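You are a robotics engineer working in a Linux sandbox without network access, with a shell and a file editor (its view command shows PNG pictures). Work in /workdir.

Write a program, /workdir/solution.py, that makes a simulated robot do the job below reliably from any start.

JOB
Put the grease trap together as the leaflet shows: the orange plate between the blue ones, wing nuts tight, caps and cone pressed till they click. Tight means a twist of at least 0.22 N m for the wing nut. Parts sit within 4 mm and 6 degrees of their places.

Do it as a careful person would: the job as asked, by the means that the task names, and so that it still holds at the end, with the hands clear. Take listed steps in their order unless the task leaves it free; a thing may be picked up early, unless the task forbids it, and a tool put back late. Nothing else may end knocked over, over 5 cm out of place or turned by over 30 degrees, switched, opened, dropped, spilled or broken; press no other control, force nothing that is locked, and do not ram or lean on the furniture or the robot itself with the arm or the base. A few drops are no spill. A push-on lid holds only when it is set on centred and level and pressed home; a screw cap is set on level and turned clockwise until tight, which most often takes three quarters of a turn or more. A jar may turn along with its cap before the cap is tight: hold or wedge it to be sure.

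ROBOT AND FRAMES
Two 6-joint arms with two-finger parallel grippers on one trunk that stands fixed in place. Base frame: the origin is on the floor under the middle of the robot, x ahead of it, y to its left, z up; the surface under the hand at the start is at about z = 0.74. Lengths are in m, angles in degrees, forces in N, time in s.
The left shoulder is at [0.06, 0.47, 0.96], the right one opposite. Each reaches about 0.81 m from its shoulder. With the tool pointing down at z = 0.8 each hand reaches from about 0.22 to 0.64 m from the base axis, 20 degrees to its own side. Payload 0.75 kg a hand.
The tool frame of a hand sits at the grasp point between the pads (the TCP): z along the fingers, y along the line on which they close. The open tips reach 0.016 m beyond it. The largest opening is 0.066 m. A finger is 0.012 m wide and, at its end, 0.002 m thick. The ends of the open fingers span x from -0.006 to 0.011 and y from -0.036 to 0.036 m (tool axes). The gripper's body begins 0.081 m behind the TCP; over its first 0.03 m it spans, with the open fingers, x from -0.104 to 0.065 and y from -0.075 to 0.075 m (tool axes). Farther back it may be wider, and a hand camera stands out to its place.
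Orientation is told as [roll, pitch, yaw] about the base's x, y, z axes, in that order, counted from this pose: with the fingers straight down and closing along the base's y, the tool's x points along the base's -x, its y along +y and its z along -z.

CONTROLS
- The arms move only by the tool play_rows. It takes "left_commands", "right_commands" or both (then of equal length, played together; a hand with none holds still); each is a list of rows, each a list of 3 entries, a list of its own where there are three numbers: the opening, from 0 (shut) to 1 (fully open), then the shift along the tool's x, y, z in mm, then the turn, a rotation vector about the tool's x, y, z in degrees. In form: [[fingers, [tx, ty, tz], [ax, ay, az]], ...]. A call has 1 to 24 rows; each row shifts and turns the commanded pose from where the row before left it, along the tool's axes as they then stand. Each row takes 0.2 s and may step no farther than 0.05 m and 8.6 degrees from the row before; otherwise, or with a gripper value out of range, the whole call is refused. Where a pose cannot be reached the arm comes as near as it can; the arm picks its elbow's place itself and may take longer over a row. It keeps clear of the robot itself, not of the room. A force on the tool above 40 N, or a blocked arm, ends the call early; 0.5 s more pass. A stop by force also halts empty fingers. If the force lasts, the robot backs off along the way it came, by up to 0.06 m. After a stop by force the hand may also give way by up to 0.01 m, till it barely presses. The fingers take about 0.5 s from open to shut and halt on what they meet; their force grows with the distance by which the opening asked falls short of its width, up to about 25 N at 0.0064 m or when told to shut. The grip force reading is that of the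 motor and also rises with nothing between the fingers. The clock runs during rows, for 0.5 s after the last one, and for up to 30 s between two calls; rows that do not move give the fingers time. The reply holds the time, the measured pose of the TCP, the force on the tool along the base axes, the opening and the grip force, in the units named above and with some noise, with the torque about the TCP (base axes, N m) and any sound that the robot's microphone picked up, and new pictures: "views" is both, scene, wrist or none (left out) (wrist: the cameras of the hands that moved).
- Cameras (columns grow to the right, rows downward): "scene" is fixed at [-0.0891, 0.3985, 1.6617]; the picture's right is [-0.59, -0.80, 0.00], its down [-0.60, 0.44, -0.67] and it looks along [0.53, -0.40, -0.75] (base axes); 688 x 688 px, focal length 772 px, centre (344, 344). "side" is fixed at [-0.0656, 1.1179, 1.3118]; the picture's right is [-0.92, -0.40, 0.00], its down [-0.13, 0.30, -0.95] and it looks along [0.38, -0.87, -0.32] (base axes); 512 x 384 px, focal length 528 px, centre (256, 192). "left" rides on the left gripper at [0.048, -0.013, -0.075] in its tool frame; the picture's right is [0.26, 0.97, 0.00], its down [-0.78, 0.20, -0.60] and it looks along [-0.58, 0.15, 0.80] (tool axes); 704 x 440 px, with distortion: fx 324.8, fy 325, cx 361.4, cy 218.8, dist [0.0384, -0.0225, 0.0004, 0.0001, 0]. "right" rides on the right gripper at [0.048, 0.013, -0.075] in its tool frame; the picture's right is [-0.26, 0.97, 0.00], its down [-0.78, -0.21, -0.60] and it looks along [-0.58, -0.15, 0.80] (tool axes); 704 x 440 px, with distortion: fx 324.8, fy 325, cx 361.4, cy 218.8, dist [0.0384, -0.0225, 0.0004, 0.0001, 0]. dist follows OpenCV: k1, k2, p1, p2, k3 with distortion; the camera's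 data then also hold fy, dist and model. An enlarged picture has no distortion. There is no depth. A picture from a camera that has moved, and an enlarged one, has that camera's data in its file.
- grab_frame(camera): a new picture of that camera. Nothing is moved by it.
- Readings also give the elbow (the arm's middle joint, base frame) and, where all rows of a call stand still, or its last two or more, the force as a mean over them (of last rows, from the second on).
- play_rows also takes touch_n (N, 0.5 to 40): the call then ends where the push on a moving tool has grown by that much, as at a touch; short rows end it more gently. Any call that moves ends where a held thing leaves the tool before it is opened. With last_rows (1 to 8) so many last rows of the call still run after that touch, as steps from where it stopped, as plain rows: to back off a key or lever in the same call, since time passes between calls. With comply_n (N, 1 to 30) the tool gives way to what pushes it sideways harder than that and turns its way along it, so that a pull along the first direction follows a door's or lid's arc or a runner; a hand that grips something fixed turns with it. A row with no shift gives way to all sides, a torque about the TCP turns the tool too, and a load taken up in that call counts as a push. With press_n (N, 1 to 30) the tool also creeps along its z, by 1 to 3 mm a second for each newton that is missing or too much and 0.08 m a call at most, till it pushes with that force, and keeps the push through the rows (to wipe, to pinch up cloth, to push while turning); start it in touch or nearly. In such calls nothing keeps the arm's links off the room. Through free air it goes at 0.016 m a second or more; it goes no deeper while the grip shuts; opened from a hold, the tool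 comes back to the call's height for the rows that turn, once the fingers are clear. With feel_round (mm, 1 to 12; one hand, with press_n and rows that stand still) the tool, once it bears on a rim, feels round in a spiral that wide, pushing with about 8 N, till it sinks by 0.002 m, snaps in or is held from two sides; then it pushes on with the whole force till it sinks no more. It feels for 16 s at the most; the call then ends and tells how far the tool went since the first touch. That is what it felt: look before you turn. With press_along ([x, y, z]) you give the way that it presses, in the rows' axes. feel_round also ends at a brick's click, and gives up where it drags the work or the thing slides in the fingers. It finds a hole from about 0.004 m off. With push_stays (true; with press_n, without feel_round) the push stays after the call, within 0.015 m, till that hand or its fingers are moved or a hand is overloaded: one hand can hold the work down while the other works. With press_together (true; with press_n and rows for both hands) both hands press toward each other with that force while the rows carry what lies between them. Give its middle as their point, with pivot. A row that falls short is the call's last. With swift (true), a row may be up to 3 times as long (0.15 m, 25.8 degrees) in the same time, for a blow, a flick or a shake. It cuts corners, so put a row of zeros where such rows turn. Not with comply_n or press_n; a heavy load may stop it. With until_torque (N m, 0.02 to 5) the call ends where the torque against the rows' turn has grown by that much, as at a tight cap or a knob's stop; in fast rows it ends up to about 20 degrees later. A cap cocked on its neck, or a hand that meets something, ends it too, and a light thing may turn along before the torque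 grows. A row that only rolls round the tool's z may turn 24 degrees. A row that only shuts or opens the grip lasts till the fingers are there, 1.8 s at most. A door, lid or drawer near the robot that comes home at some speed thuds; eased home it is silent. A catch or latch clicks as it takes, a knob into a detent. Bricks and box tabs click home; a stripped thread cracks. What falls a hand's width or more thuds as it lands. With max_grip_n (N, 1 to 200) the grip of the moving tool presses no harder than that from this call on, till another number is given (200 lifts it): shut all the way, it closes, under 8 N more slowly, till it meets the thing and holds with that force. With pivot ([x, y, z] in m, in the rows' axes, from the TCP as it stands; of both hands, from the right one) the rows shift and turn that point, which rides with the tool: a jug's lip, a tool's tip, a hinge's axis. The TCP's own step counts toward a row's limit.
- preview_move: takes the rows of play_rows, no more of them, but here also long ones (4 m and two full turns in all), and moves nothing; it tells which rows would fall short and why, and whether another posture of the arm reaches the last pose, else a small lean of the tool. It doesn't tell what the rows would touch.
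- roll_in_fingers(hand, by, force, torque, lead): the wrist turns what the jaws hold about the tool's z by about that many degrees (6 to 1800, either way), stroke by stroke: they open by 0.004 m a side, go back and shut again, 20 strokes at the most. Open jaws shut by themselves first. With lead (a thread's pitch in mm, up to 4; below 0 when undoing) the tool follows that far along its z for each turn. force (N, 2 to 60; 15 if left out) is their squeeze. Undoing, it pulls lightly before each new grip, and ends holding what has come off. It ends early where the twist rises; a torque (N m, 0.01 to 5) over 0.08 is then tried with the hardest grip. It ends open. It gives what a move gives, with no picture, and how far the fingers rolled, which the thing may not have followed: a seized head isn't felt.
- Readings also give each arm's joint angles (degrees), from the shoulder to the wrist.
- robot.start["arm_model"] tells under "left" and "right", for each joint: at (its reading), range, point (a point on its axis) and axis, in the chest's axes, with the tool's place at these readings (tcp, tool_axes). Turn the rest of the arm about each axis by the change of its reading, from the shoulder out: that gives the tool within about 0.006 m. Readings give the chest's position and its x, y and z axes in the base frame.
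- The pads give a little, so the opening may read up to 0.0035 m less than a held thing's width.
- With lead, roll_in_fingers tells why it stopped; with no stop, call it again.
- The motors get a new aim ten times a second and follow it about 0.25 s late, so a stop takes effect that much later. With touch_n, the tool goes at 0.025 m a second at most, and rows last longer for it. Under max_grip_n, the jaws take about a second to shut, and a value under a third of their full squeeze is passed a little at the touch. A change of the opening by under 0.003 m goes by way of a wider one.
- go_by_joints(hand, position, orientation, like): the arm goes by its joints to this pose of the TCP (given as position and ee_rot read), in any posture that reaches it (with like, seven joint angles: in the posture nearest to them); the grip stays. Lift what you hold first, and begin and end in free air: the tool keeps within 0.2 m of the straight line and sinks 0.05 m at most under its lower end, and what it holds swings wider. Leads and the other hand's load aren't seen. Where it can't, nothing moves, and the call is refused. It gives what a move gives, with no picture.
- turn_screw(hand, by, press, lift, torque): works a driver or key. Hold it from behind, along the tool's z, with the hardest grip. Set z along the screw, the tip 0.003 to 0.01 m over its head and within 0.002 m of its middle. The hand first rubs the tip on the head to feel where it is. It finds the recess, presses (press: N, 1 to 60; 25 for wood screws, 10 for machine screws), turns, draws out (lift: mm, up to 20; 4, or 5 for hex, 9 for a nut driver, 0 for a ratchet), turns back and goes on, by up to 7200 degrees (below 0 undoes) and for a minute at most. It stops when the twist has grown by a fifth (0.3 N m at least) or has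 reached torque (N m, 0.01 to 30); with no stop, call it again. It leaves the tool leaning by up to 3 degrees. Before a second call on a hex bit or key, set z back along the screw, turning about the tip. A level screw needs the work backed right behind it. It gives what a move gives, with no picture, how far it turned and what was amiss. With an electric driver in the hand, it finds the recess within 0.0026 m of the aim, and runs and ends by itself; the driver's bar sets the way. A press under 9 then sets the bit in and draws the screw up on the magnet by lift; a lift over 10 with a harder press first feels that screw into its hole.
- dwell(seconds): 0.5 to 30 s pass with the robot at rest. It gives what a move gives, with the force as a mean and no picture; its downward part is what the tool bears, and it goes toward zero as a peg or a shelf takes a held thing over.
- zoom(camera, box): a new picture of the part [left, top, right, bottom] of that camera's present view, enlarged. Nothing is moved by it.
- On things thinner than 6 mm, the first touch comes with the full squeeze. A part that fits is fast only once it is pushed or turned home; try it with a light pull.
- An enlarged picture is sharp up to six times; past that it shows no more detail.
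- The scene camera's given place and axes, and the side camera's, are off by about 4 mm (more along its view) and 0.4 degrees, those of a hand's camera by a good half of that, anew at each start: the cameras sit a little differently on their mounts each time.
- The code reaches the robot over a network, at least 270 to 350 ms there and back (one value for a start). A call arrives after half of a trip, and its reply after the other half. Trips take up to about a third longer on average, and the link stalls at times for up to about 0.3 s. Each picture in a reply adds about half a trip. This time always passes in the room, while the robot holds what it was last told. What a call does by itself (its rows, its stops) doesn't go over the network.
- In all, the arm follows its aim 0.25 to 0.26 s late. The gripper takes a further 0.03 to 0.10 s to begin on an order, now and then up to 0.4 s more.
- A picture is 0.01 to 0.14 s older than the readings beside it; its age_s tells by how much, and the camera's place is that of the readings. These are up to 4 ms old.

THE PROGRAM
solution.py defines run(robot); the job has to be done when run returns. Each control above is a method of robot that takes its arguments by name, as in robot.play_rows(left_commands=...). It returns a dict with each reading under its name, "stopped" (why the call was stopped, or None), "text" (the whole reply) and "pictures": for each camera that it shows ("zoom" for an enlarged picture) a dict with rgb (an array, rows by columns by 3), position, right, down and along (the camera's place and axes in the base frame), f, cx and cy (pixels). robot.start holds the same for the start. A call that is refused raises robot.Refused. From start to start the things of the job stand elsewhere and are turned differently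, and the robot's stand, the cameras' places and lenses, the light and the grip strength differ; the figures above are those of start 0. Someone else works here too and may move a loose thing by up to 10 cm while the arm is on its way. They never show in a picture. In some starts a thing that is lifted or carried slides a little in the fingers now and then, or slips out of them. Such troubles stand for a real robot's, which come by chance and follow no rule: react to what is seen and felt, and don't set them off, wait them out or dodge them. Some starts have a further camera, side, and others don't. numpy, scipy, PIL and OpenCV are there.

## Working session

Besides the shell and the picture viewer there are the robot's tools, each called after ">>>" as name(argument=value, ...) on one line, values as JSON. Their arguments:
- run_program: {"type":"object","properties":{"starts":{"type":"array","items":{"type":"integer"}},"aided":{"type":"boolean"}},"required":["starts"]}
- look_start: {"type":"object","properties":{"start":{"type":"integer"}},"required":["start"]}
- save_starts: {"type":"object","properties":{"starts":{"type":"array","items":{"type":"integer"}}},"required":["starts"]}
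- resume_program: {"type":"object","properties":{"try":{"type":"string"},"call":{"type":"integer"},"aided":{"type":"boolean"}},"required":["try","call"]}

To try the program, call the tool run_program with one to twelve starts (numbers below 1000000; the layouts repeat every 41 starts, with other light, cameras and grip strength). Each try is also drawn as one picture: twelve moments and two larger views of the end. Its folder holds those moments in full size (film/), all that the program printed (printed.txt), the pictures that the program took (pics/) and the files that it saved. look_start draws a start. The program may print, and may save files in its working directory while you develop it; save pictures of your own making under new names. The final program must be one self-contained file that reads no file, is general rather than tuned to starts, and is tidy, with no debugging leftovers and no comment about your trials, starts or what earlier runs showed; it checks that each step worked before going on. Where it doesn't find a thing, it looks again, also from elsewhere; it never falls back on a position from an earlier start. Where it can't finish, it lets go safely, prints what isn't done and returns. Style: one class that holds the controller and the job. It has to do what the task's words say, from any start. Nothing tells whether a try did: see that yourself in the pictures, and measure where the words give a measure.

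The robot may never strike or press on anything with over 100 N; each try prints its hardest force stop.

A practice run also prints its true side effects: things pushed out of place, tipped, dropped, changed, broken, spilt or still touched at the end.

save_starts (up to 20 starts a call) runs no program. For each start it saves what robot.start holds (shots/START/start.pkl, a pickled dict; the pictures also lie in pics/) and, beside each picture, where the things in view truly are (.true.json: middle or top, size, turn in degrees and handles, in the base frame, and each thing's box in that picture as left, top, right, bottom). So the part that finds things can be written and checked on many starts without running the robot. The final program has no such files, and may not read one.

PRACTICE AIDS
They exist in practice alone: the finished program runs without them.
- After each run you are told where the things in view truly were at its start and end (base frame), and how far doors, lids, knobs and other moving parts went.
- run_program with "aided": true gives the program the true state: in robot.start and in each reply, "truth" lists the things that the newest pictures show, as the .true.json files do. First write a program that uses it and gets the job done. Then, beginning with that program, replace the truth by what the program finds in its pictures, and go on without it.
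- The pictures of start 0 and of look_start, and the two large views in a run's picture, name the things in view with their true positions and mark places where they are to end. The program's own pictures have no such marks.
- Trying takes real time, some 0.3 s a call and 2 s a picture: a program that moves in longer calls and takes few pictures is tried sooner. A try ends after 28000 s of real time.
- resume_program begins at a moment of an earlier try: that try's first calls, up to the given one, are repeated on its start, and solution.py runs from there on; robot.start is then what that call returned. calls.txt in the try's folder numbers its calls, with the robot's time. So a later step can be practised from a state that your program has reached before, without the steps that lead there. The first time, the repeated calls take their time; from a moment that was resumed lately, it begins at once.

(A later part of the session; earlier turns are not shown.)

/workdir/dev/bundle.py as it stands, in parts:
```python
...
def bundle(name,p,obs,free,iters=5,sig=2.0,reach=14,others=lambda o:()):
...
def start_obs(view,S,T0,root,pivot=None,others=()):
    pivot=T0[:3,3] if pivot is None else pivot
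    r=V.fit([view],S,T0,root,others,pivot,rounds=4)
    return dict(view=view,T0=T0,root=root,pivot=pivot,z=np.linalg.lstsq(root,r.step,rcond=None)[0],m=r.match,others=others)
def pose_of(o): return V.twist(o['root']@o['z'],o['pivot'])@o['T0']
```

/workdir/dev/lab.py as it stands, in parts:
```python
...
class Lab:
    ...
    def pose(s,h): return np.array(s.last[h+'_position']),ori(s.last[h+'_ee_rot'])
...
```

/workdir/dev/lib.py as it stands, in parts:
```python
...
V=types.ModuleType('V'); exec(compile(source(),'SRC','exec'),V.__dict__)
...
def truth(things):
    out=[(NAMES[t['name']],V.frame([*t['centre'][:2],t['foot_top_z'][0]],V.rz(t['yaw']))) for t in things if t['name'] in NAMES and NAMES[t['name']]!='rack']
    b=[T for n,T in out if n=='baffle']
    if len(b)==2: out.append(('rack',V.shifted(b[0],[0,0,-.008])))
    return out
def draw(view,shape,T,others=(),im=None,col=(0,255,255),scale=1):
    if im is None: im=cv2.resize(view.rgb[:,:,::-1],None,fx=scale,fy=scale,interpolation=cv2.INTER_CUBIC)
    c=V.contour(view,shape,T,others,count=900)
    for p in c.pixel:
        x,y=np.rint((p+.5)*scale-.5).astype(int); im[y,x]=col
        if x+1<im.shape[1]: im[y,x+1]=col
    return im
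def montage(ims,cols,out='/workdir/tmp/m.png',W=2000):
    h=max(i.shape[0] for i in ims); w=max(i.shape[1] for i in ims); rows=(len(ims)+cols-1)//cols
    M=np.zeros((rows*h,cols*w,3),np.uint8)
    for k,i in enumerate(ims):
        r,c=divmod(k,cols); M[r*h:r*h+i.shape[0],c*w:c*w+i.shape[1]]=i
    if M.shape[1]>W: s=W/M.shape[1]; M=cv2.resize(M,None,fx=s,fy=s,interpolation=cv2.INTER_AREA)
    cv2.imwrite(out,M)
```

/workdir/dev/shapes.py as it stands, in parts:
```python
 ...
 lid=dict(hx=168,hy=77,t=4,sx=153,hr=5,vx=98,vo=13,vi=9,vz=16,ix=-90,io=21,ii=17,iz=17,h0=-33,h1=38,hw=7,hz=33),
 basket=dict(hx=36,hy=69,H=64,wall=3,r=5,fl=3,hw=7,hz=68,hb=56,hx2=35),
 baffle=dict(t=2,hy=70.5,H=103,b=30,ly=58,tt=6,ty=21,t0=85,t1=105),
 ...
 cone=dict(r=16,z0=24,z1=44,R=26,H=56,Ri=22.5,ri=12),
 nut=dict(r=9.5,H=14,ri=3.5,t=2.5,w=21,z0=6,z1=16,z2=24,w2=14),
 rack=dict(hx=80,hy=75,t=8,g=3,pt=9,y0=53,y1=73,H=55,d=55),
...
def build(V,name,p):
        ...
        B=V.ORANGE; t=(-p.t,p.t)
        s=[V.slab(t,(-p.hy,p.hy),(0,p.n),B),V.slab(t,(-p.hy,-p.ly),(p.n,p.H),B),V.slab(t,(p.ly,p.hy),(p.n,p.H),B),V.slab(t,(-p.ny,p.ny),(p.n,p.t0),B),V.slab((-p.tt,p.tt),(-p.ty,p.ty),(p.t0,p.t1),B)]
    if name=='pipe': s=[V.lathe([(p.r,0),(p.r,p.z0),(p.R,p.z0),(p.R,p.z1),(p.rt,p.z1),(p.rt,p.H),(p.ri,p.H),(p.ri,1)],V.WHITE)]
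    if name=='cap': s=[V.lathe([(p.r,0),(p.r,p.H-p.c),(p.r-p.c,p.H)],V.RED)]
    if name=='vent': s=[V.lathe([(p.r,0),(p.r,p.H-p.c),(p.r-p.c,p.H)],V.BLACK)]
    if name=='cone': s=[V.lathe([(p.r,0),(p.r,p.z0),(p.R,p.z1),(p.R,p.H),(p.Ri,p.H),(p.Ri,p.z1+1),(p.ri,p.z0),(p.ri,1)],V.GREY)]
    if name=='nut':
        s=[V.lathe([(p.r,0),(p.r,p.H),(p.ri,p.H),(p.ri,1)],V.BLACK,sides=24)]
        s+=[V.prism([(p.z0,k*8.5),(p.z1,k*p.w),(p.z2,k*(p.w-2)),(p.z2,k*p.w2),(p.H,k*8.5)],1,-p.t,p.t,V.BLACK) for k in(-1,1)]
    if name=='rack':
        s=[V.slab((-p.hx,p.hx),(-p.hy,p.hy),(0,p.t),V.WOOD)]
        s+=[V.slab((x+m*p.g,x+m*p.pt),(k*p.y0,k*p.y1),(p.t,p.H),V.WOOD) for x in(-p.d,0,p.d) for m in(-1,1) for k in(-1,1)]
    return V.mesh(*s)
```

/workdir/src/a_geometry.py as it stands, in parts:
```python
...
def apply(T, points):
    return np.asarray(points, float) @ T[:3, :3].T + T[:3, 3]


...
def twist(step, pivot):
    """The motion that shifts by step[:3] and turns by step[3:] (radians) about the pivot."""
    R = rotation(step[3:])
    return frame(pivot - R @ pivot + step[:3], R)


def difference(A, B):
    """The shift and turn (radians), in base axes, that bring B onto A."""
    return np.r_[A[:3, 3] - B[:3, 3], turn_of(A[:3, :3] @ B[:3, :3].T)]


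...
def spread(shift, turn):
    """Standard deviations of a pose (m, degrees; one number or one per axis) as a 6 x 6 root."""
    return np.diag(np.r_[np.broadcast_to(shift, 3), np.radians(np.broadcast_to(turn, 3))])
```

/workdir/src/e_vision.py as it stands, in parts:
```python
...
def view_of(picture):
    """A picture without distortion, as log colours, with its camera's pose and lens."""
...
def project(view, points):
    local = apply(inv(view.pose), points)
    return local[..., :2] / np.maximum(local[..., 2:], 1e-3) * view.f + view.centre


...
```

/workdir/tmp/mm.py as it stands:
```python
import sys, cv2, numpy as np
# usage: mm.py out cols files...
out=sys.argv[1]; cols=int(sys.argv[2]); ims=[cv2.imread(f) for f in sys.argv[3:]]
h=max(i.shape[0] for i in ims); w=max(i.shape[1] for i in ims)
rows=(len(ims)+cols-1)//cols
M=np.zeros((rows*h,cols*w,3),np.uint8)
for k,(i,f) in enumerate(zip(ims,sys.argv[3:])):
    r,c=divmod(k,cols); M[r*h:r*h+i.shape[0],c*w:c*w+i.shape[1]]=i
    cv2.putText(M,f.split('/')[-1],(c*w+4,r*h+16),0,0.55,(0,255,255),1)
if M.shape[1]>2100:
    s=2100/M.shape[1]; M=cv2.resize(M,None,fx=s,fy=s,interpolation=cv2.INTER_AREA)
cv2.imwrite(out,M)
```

View /workdir/tmp/m.png

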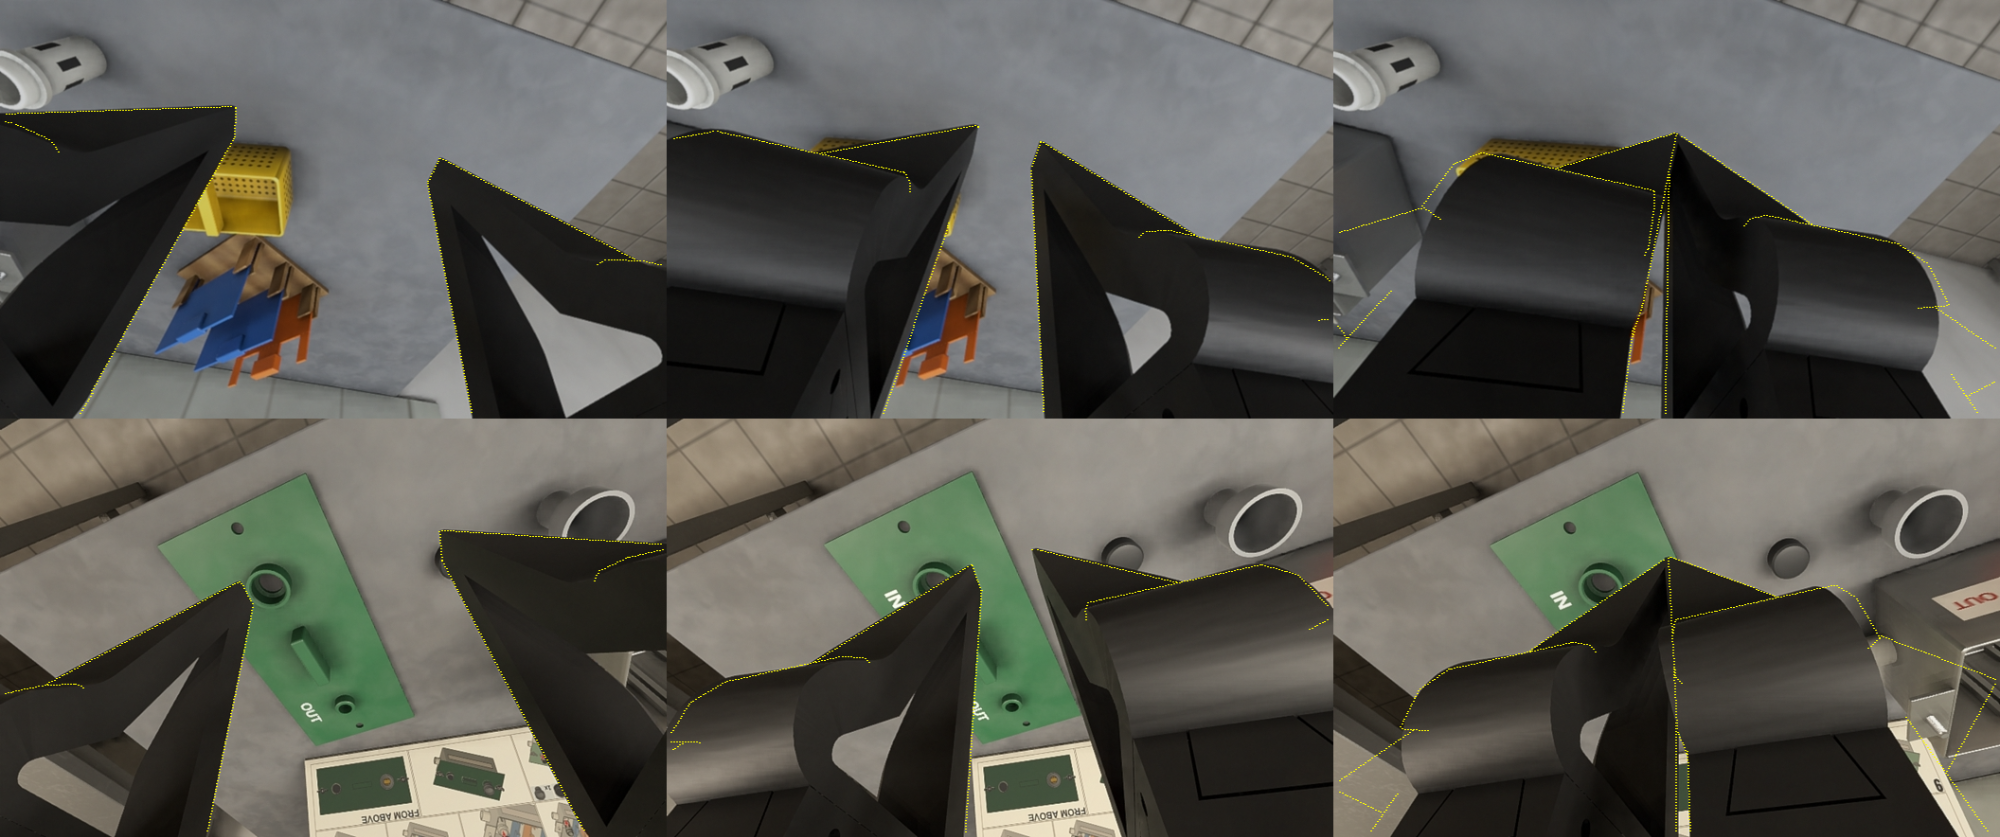

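```bash
cd /workdir
cat > tmp/t7.py <<'EOF'
import sys; sys.path.insert(0,'/workdir/dev')
from bundle import *
import shapes
P=shapes.P0; P['tank']=pickle.load(open('tmp/tank.pkl','rb'))[0]; P['tank'].update(gap=3,rt=4,top=5.5,sr=3.2,rz=117,rc=110,ry=64)
P['basket'].update(H=58,hz=68,hb=54,hw=6)
S={n:shapes.build(V,n,P[n]) for n in P}
OBS={n:[] for n in P}
for st in range(3,9):
    log=pickle.load(open(f'runs/011_start{st}/log.pkl','rb')); T=truth(json.load(open(f'shots/{st}/pics/000_scene.true.json'))['things'])
    views=[V.view_of(r['pictures']['zoom']) for n,tag,k,r,c,l in log if n=='zoom' and k['camera']=='scene']
    # common camera correction from the tank
    tk=[t for n,t in T if n=='tank'][0]; eye=views[0].pose[:3,3]
    r=V.fit([views[-1]],S['tank'],tk,V.spread(.005,.5),pivot=eye,rounds=4); C=V.inv(V.twist(r.step,eye))
    print(st,r.match,r.step*[1e3,1e3,1e3,57,57,57])
    for v in views: v.pose=C@v.pose
    for i,(n,t) in enumerate(T):
        v=views[i] if n!='rack' else views[0]
        o=start_obs(v,S[n],t,V.spread([.002,.002,.0015],[.3,.3,.7]),others=[(S[m],u) for m,u in T if u is not t]); OBS[n].append(o)
pickle.dump((P,OBS),open('tmp/parts.pkl','wb'))
for n in OBS: print(n,np.round([o['m'] for o in OBS[n]],2))
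ims=[draw(o['view'],S[n],pose_of(o),o['others']) for n in('basket','lid','baffle','weir','rack','pipe','cone','nut','cap') for o in OBS[n][1:2]]
montage(ims,3)
EOF
python tmp/t7.py
```

```text
3 0.7162642928299929 [ 4.82  2.14 -8.8  -0.39  0.15 -0.47]
4 0.5612208077184531 [ 4.65 10.33 -7.29  0.3  -0.02  0.06]
5 0.7444468954243938 [ 1.64 -1.15 -3.39  0.11 -0.23  0.47]
6 0.6947019601363401 [  8.    -3.7  -10.74  -0.01   0.03  -0.03]
7 0.7338273018598178 [ 5.36 -0.12 -6.93 -0.5   0.15  0.16]
8 0.7154377453255278 [ 6.1   1.45 -9.88  0.24  0.15  0.39]
tank [0.72 0.56 0.74 0.69 0.73 0.71]
lid [0.71 0.37 0.61 0.7  0.7  0.56]
basket [0.61 0.53 0.53 0.57 0.66 0.63]
baffle [0.58 0.54 0.58 0.49 0.65 0.69 0.56 0.53 0.59 0.57 0.66 0.59]
weir [0.47 0.42 0.58 0.42 0.5  0.57]
pipe [0.47 0.15 0.49 0.49 0.6  0.59]
cap [0.73 0.01 0.67 0.7  0.76 0.75]
vent [0.72 0.74 0.78 0.7  0.75 0.74]
cone [0.79 0.2  0.8  0.8  0.83 0.83]
nut [0.58 0.54 0.65 0.48 0.49 0.48 0.55 0.48 0.55 0.54 0.44 0.44]
rack [0.51 0.54 0.5  0.47 0.51 0.59]
```

View /workdir/tmp/m.png

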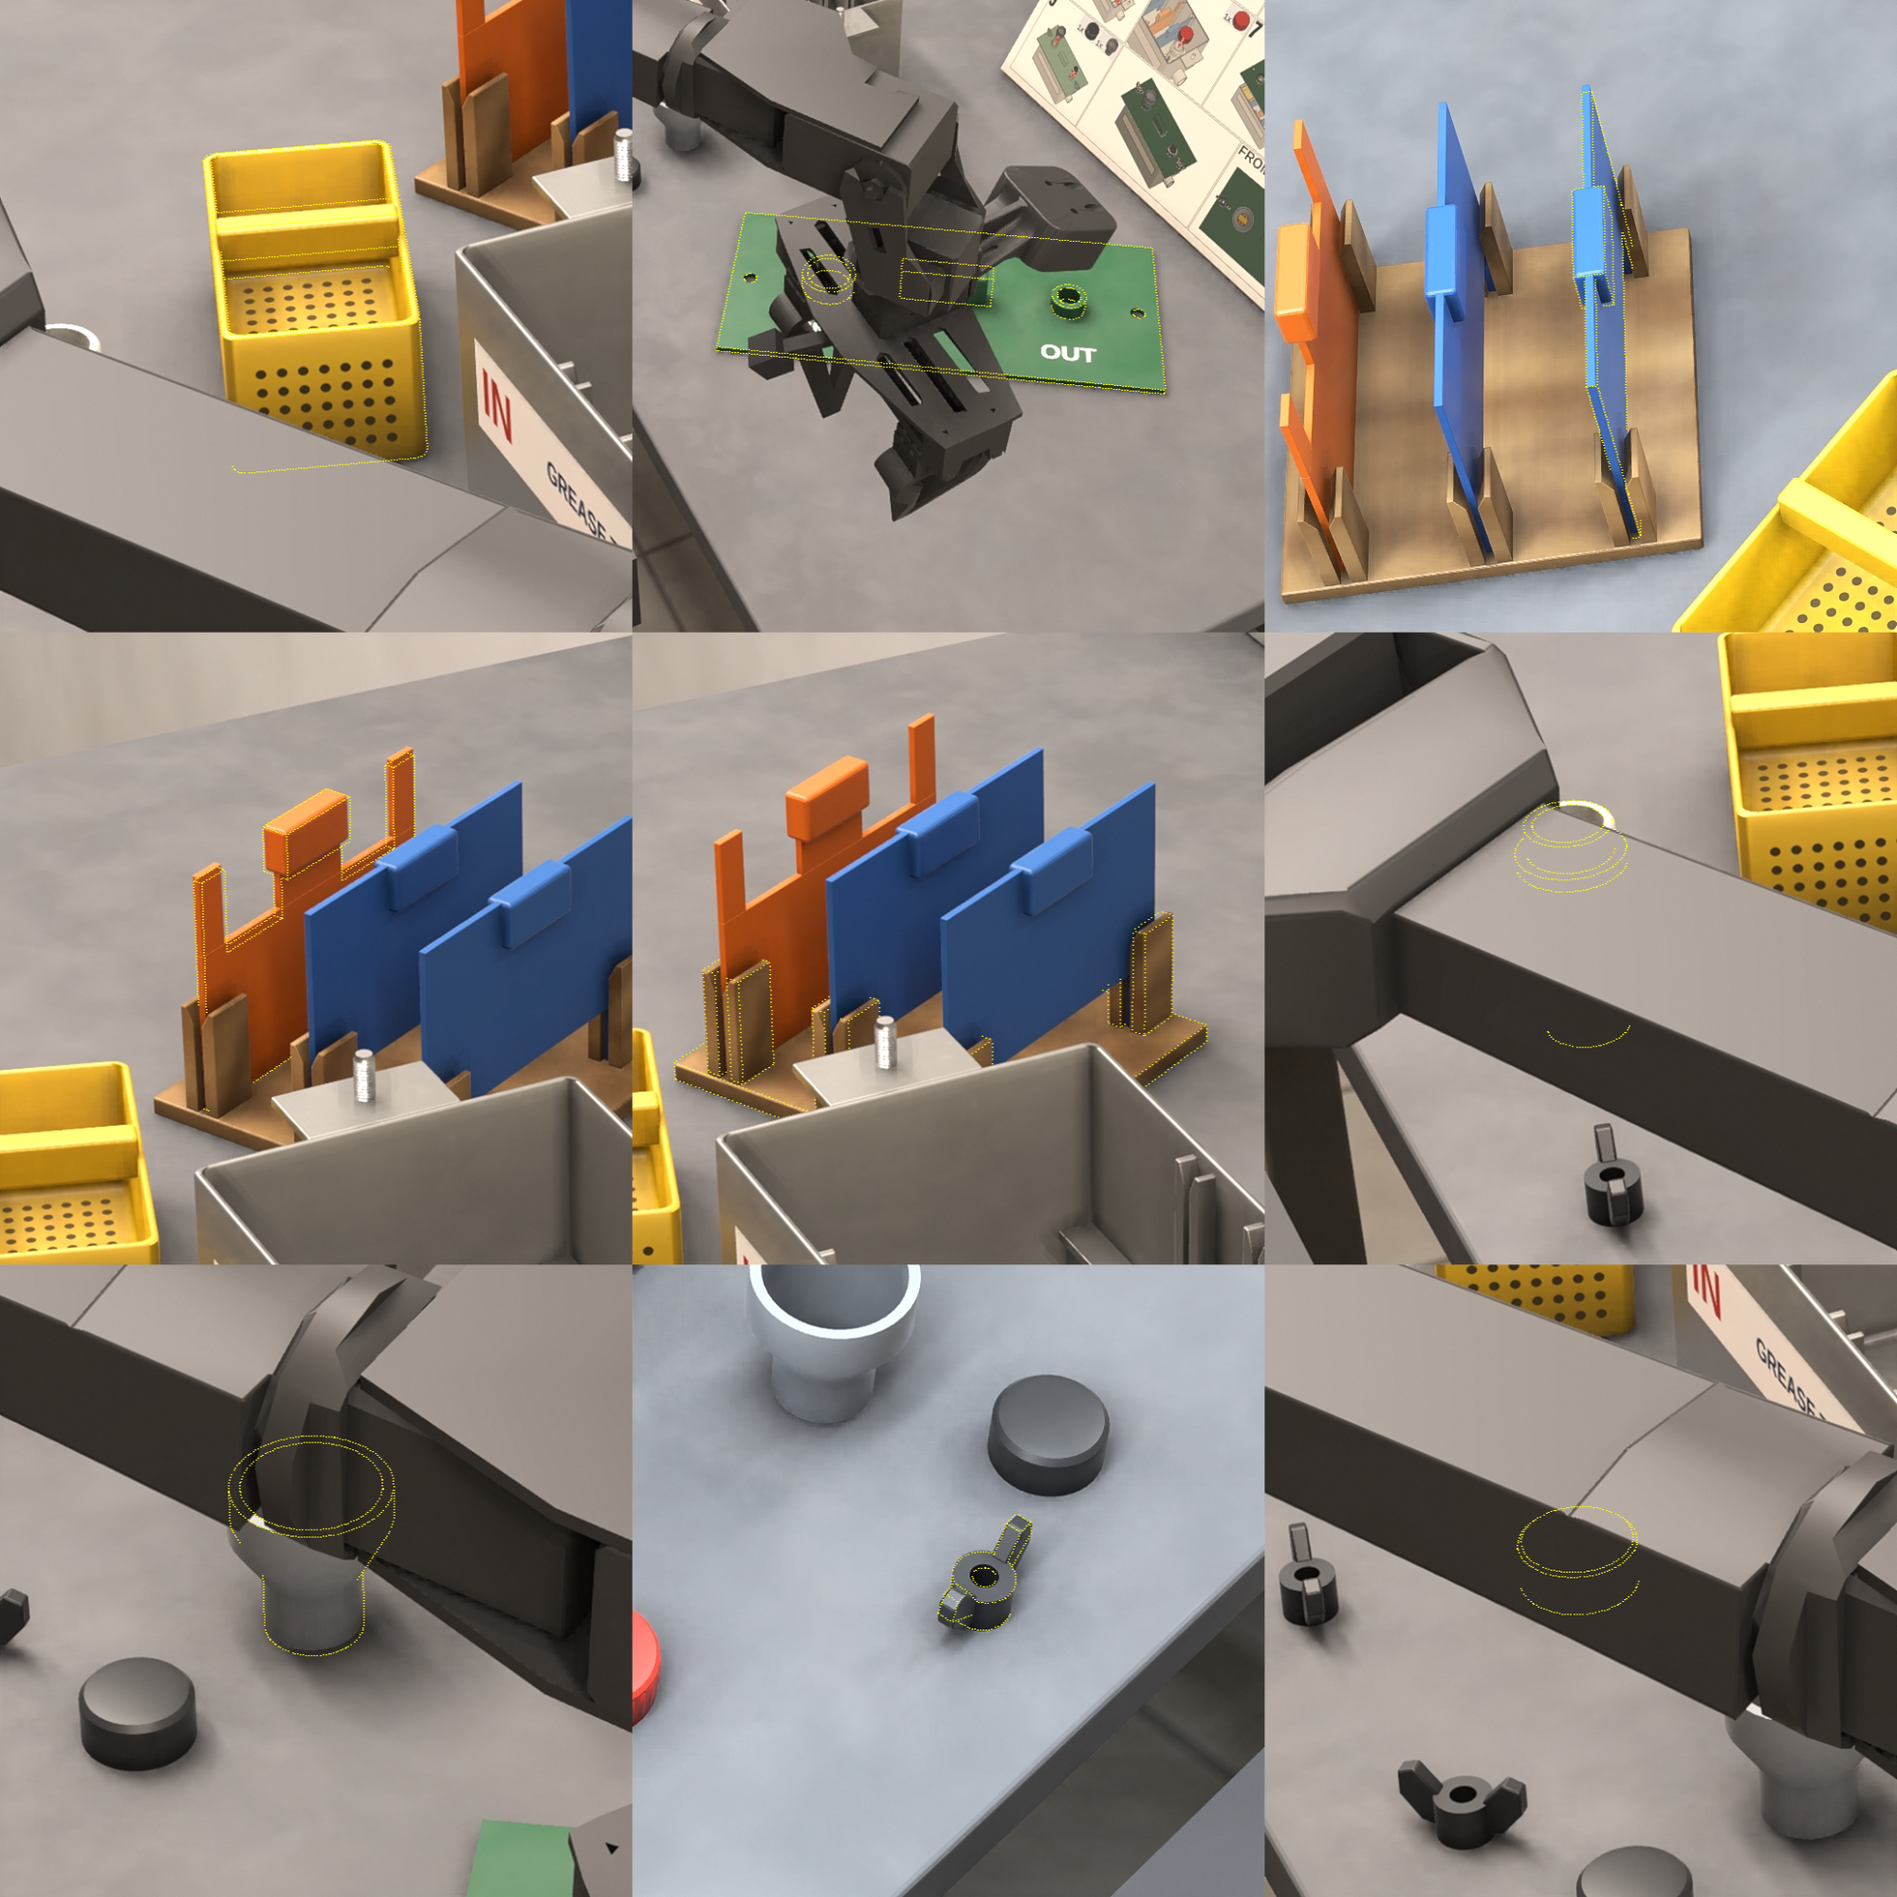

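```bash
cd /workdir; python - <<'EOF'
import re
s=open('dev/shapes.py').read()
s=s.replace("nut=dict(r=9.5,H=14,ri=3.5,t=2.5,w=21,z0=6,z1=16,z2=24,w2=14),","nut=dict(r=9.5,H=14,ri=4,t=2.5,z0=6,w0=9,z1=11,w1=17,z2=21,w2=21,z3=24,w3=15,z4=14,w4=8),")
s=s.replace("[(p.z0,k*8.5),(p.z1,k*p.w),(p.z2,k*(p.w-2)),(p.z2,k*p.w2),(p.H,k*8.5)]","[(p.z0,k*p.w0),(p.z1,k*p.w1),(p.z2,k*p.w2),(p.z3,k*p.w3),(p.z4,k*p.w4)]")
s=s.replace("hz=68,hb=56","hz=68,hb=42")
open('dev/shapes.py','w').write(s)
EOF
cat > tmp/t8.py <<'EOF'
import sys; sys.path.insert(0,'/workdir/dev')
from bundle import *
import shapes
P0,OBS=pickle.load(open('tmp/parts.pkl','rb'))
P=shapes.P0; P['tank']=P0['tank']; P['basket'].update(H=60,hw=6)
FREE=dict(tank='hx hy wall H fl fx fy ft sx sr sz s1 s2 s3 ry rz kx ko ki kz lx l0 l1 ez ey',lid='hx hy t sx hr vx vo vi vz ix io ii iz h0 h1 hw hz',basket='hx hy H wall r hw hz hb hx2',baffle='t hy H b tt ty t0 t1',weir='t hy H n ly ny tt ty t0 t1',pipe='r R z0 z1 rt ri H',cap='r H c',vent='r H c',cone='r z0 z1 R H Ri',nut='r H ri t z0 z1 w1 z2 w2 z3 w3 w4',rack='hx hy t g pt y0 y1 H')
OBS={n:[o for o in OBS[n] if o['m']>.4] for n in OBS}
eye=lambda o:o['view'].pose[:3,3]
starts={}
for n in OBS:
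    for o in OBS[n]: starts.setdefault(tuple(eye(o).round(2)),[]).append((n,o))
for it in range(3):
    S={n:shapes.build(V,n,P[n]) for n in P}
    for key,L in starts.items():
        H=np.linalg.inv(V.spread(.02,1)**2); g=np.zeros(6); e=eye(L[0][1])
        for n,o in L:
            r=V.fit([o['view']],S[n],pose_of(o),V.spread(.002,.5),o['others'],rounds=2); d=V.difference(r.pose,o['T0'])
            loose=1 if n in('baffle','weir','rack') else .3
            W=np.linalg.inv(np.linalg.inv(r.information+np.eye(6)*1e-3)+V.spread(.001*loose+.0002+(.01 if it==0 else 0)*0,[.5,.5,.5 if n in('tank','lid') else 5])**2+np.pad(np.outer(*[(o['T0'][:3,3]-e)*.02]*2),(0,3)))
            A=np.eye(6); x=o['T0'][:3,3]-e; A[:3,3:]=-np.cross(np.eye(3),x); H+=A.T@W@A; g+=A.T@W@d
        s=np.linalg.solve(H,g); print(key,s*[1e3,1e3,1e3,57,57,57]); C=V.inv(V.twist(s,e)); done=set()
        for n,o in L:
            T=C@pose_of(o)
            if id(o['view']) not in done: o['view'].pose=C@o['view'].pose; done.add(id(o['view']))
            k=2 if n in('baffle','weir','rack') else 1
            o['root']=V.spread([.0007*k,.0007*k,.0004],[.1*k*k,.1*k*k,.4]); o['z']=np.clip(np.linalg.solve(o['root'],V.difference(T,o['T0'])),-1.5,1.5)
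    for n in OBS:
        with open('/dev/null','w') as f:
            if it<2: so=sys.stdout; sys.stdout=f
            P[n]=bundle(n,P[n],OBS[n],FREE[n].split(),iters=4,sig=1.5,reach=14)
            if it<2: sys.stdout=so
pickle.dump((P,OBS),open('tmp/parts2.pkl','wb'))
S={n:shapes.build(V,n,P[n]) for n in P}
def crop(n,o):
    im=draw(o['view'],S[n],pose_of(o),o['others'],scale=2); uv=V.project(o['view'],V.apply(pose_of(o),S[n].points))*2; m=(uv.min(0)+uv.max(0))/2; w=np.ptp(uv,axis=0).max()/2+10
    return cv2.warpAffine(im,np.array([[250/w,0,250-m[0]*250/w],[0,250/w,250-m[1]*250/w]]),(500,500),flags=cv2.INTER_AREA)
montage([crop(n,OBS[n][k]) for n,k in[('nut',0),('nut',2),('nut',3),('nut',6),('basket',2),('basket',3),('pipe',2),('cone',1),('lid',2),('baffle',5),('weir',3),('vent',1)]],4)
EOF
python tmp/t8.py
```

```text
(np.float64(-0.18), np.float64(0.62), np.float64(1.97)) [-1.04  2.7   7.94  0.05  0.06 -0.04]
(np.float64(-0.04), np.float64(-1.21), np.float64(1.68)) [-0.92 -0.91 -0.54  0.04 -0.06  0.01]
(np.float64(0.23), np.float64(0.8), np.float64(1.43)) [ 1.53  1.53  0.86 -0.07  0.1  -0.04]
(np.float64(-0.13), np.float64(0.93), np.float64(2.06)) [ 2.92  3.58  2.15 -0.1   0.13 -0.04]
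(np.float64(-0.2), np.float64(0.78), np.float64(2.1)) [-0.8   0.88  3.16  0.01  0.01  0.02]
(np.float64(0.23), np.float64(-0.95), np.float64(1.49)) [-2.7  -3.57 -0.54  0.19 -0.1  -0.03]
(np.float64(-0.18), np.float64(0.62), np.float64(1.97)) [ 1.62 -1.05  0.36  0.03  0.05 -0.01]
(np.float64(-0.04), np.float64(-1.21), np.float64(1.68)) [-0.36 -1.82  0.07  0.05  0.   -0.  ]
(np.float64(0.23), np.float64(0.8), np.float64(1.43)) [-0.95 -0.39 -1.2  -0.03 -0.14 -0.03]
(np.float64(-0.13), np.float64(0.93), np.float64(2.06)) [-0.01 -0.65  2.03  0.05  0.01 -0.  ]
(np.float64(-0.2), np.float64(0.78), np.float64(2.1)) [ 0.82 -1.12  2.66  0.06  0.06  0.01]
(np.float64(0.23), np.float64(-0.95), np.float64(1.49)) [ 1.11 -0.13  3.23 -0.08  0.13 -0.01]
(np.float64(-0.18), np.float64(0.62), np.float64(1.97)) [-0.18 -0.1   0.2   0.01 -0.01 -0.01]
(np.float64(-0.04), np.float64(-1.21), np.float64(1.68)) [-0.99 -0.32 -0.1  -0.   -0.07  0.01]
(np.float64(0.23), np.float64(0.8), np.float64(1.43)) [-0.56 -0.43  0.34  0.03 -0.07 -0.01]
(np.float64(-0.13), np.float64(0.93), np.float64(2.06)) [ 0.16 -0.41  0.78  0.03  0.01 -0.01]
(np.float64(-0.2), np.float64(0.78), np.float64(2.1)) [-0.15 -0.22  0.22  0.01 -0.01 -0.01]
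(np.float64(0.23), np.float64(-0.95), np.float64(1.49)) [-0.16 -0.23  0.29 -0.   -0.01  0.  ]
tank 6 match 0.74 hx=133.51 hy=74.30 wall=0.17 H=116.99 fl=7.07 fx=167.21 fy=29.75 ft=-1.11 sx=152.06? sr=1.69 sz=136.16? s1=-44.84 s2=4.81 s3=54.54 ry=65.26 rz=113.71 kx=97.69? ko=21.22 ki=16.41 kz=29.96? lx=114.98? l0=54.77 l1=91.53 ez=40.55? ey=62.33?
lid 5 match 0.74 hx=168.18 hy=77.03 t=3.73 sx=151.88 hr=3.85 vx=98.10 vo=12.69 vi=8.15 vz=14.78 ix=-92.88 io=19.15 ii=17.38 iz=17.31 h0=-35.10 h1=35.52 hw=2.02 hz=25.34
basket 6 match 0.74 hx=35.88 hy=68.90 H=57.51 wall=2.61 r=5.50 hw=6.02 hz=64.72 hb=38.96 hx2=33.99
baffle 12 match 0.81 t=1.55 hy=70.79 H=102.62 b=23.56 tt=5.67 ty=20.70 t0=83.62 t1=102.48
weir 6 match 0.76 t=1.51 hy=70.43 H=105.06 n=69.95 ly=56.60 ny=19.90 tt=5.70 ty=20.56 t0=86.14 t1=104.74
pipe 5 match 0.66 r=15.94 R=19.60 z0=66.74 z1=71.59 rt=15.60 ri=12.37 H=83.62
cap 5 match 0.79 r=20.40 H=16.09 c=1.27
vent 6 match 0.87 r=18.05 H=16.70 c=1.85
cone 5 match 0.87 r=15.69 z0=23.36? z1=37.09 R=26.11 H=55.01 Ri=22.42
nut 12 match 0.84 r=9.53 H=14.80 ri=4.18 t=2.68 z0=-0.46 z1=12.45 w1=20.66 z2=21.76 w2=20.48 z3=23.68 w3=15.37 w4=7.05
rack 6 match 0.76 hx=79.99 hy=75.12 t=6.94 g=2.02 pt=8.05 y0=52.17 y1=74.11 H=54.03
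```

View /workdir/tmp/m.png

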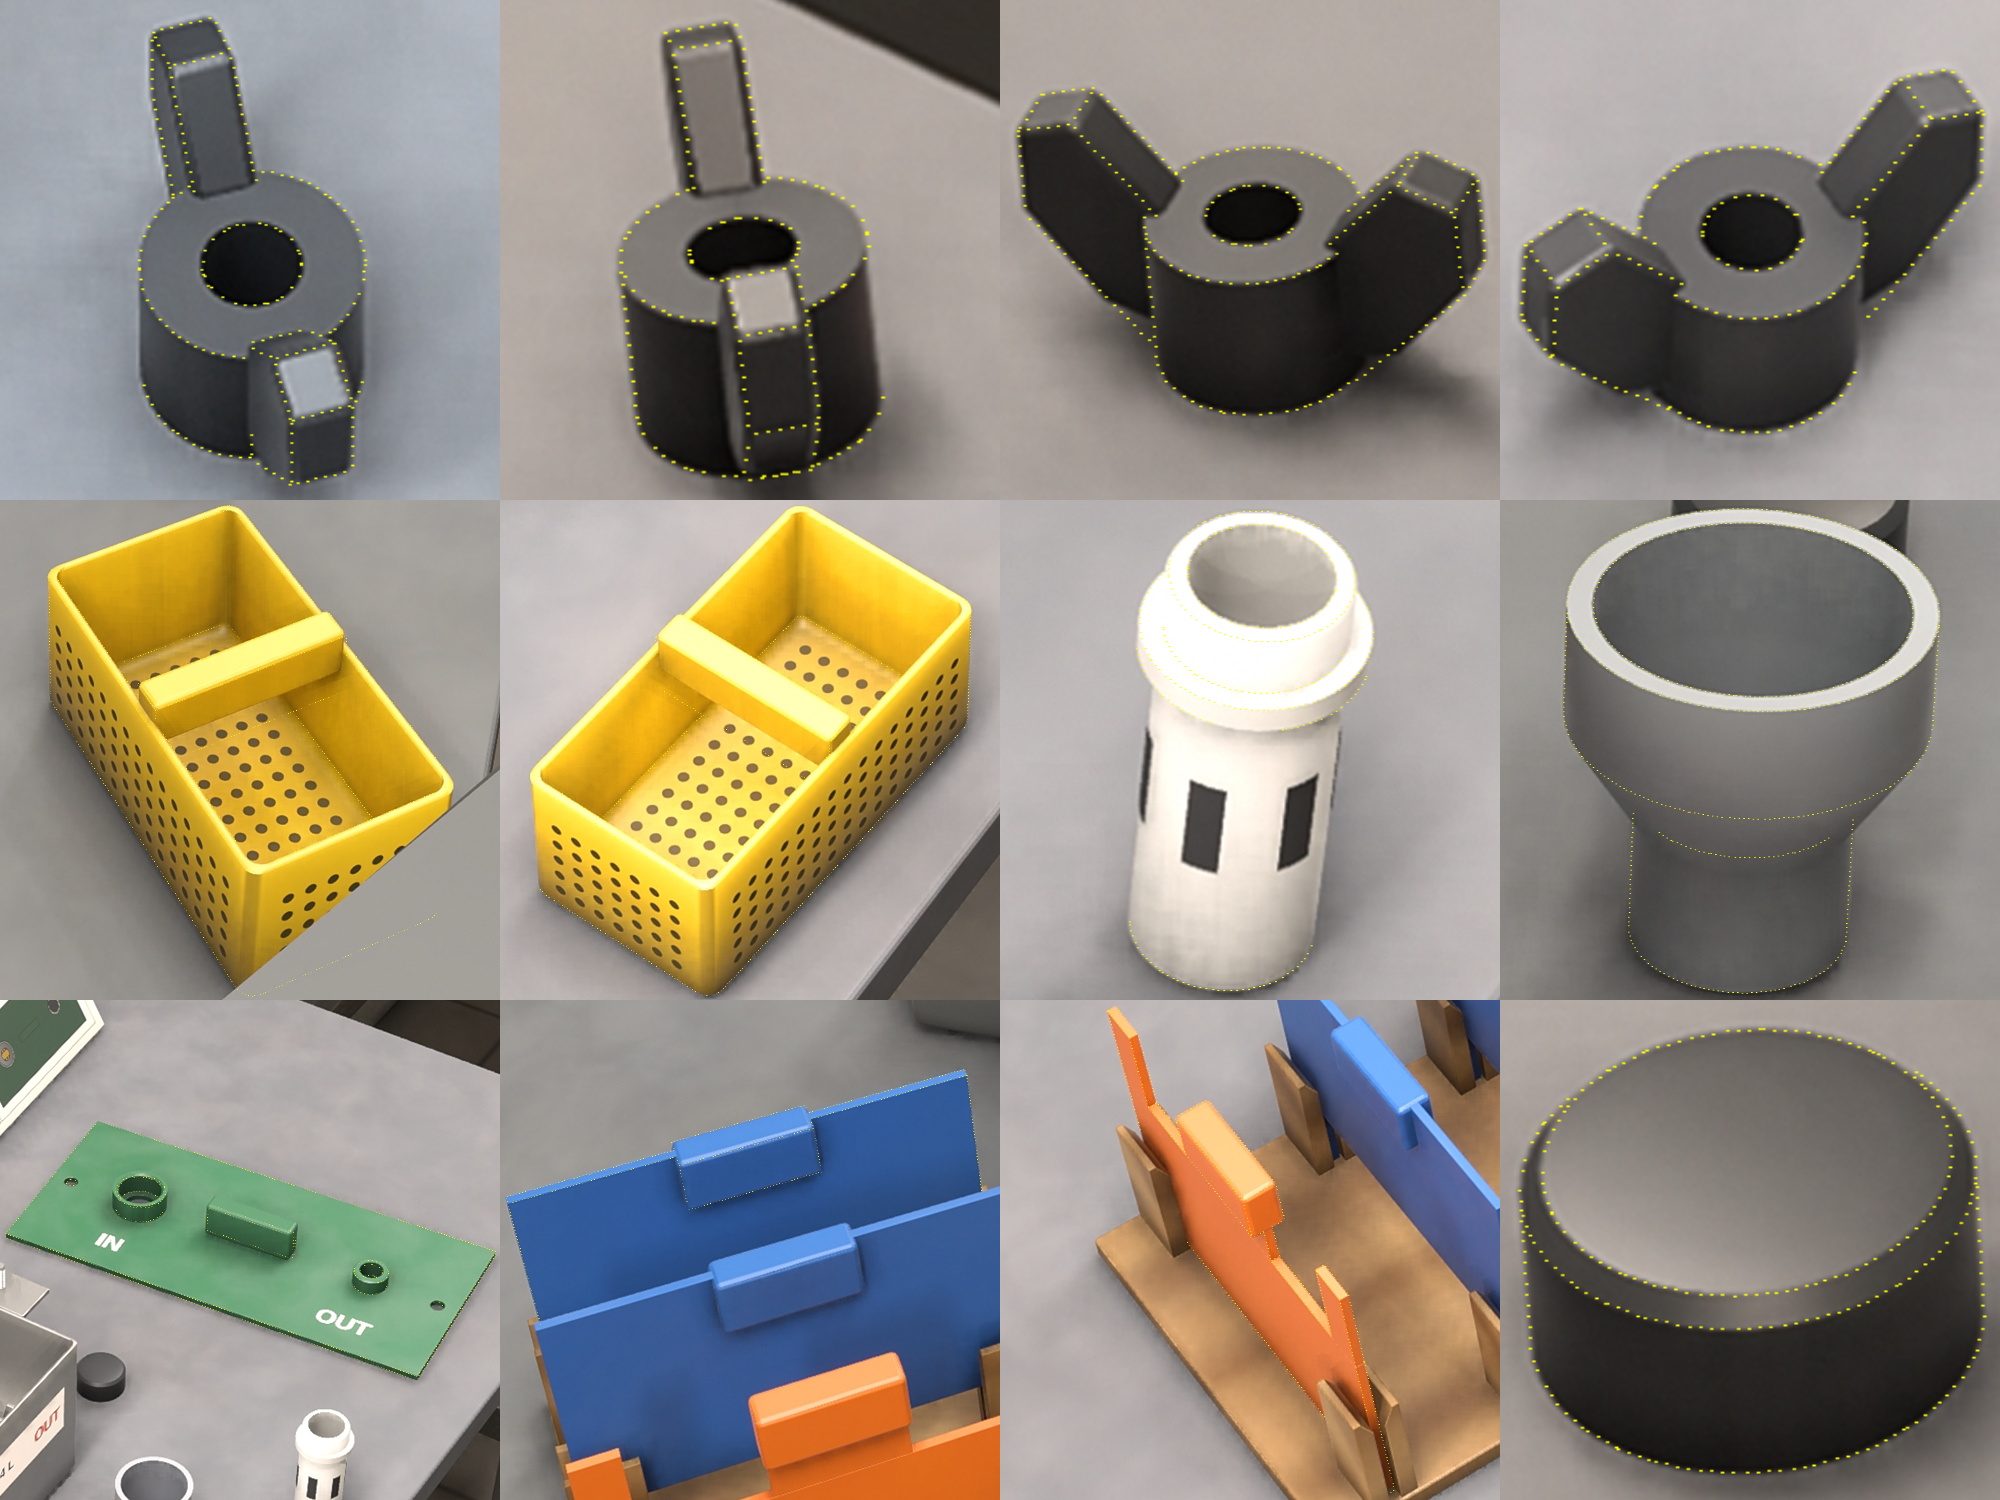

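```bash
cd /workdir; python tmp/mm.py tmp/m.png 3 runs/010_start1/pics/0{15,20,24,29,34,44,48,53,58}_zoom.png
```

```text
(no output)
```

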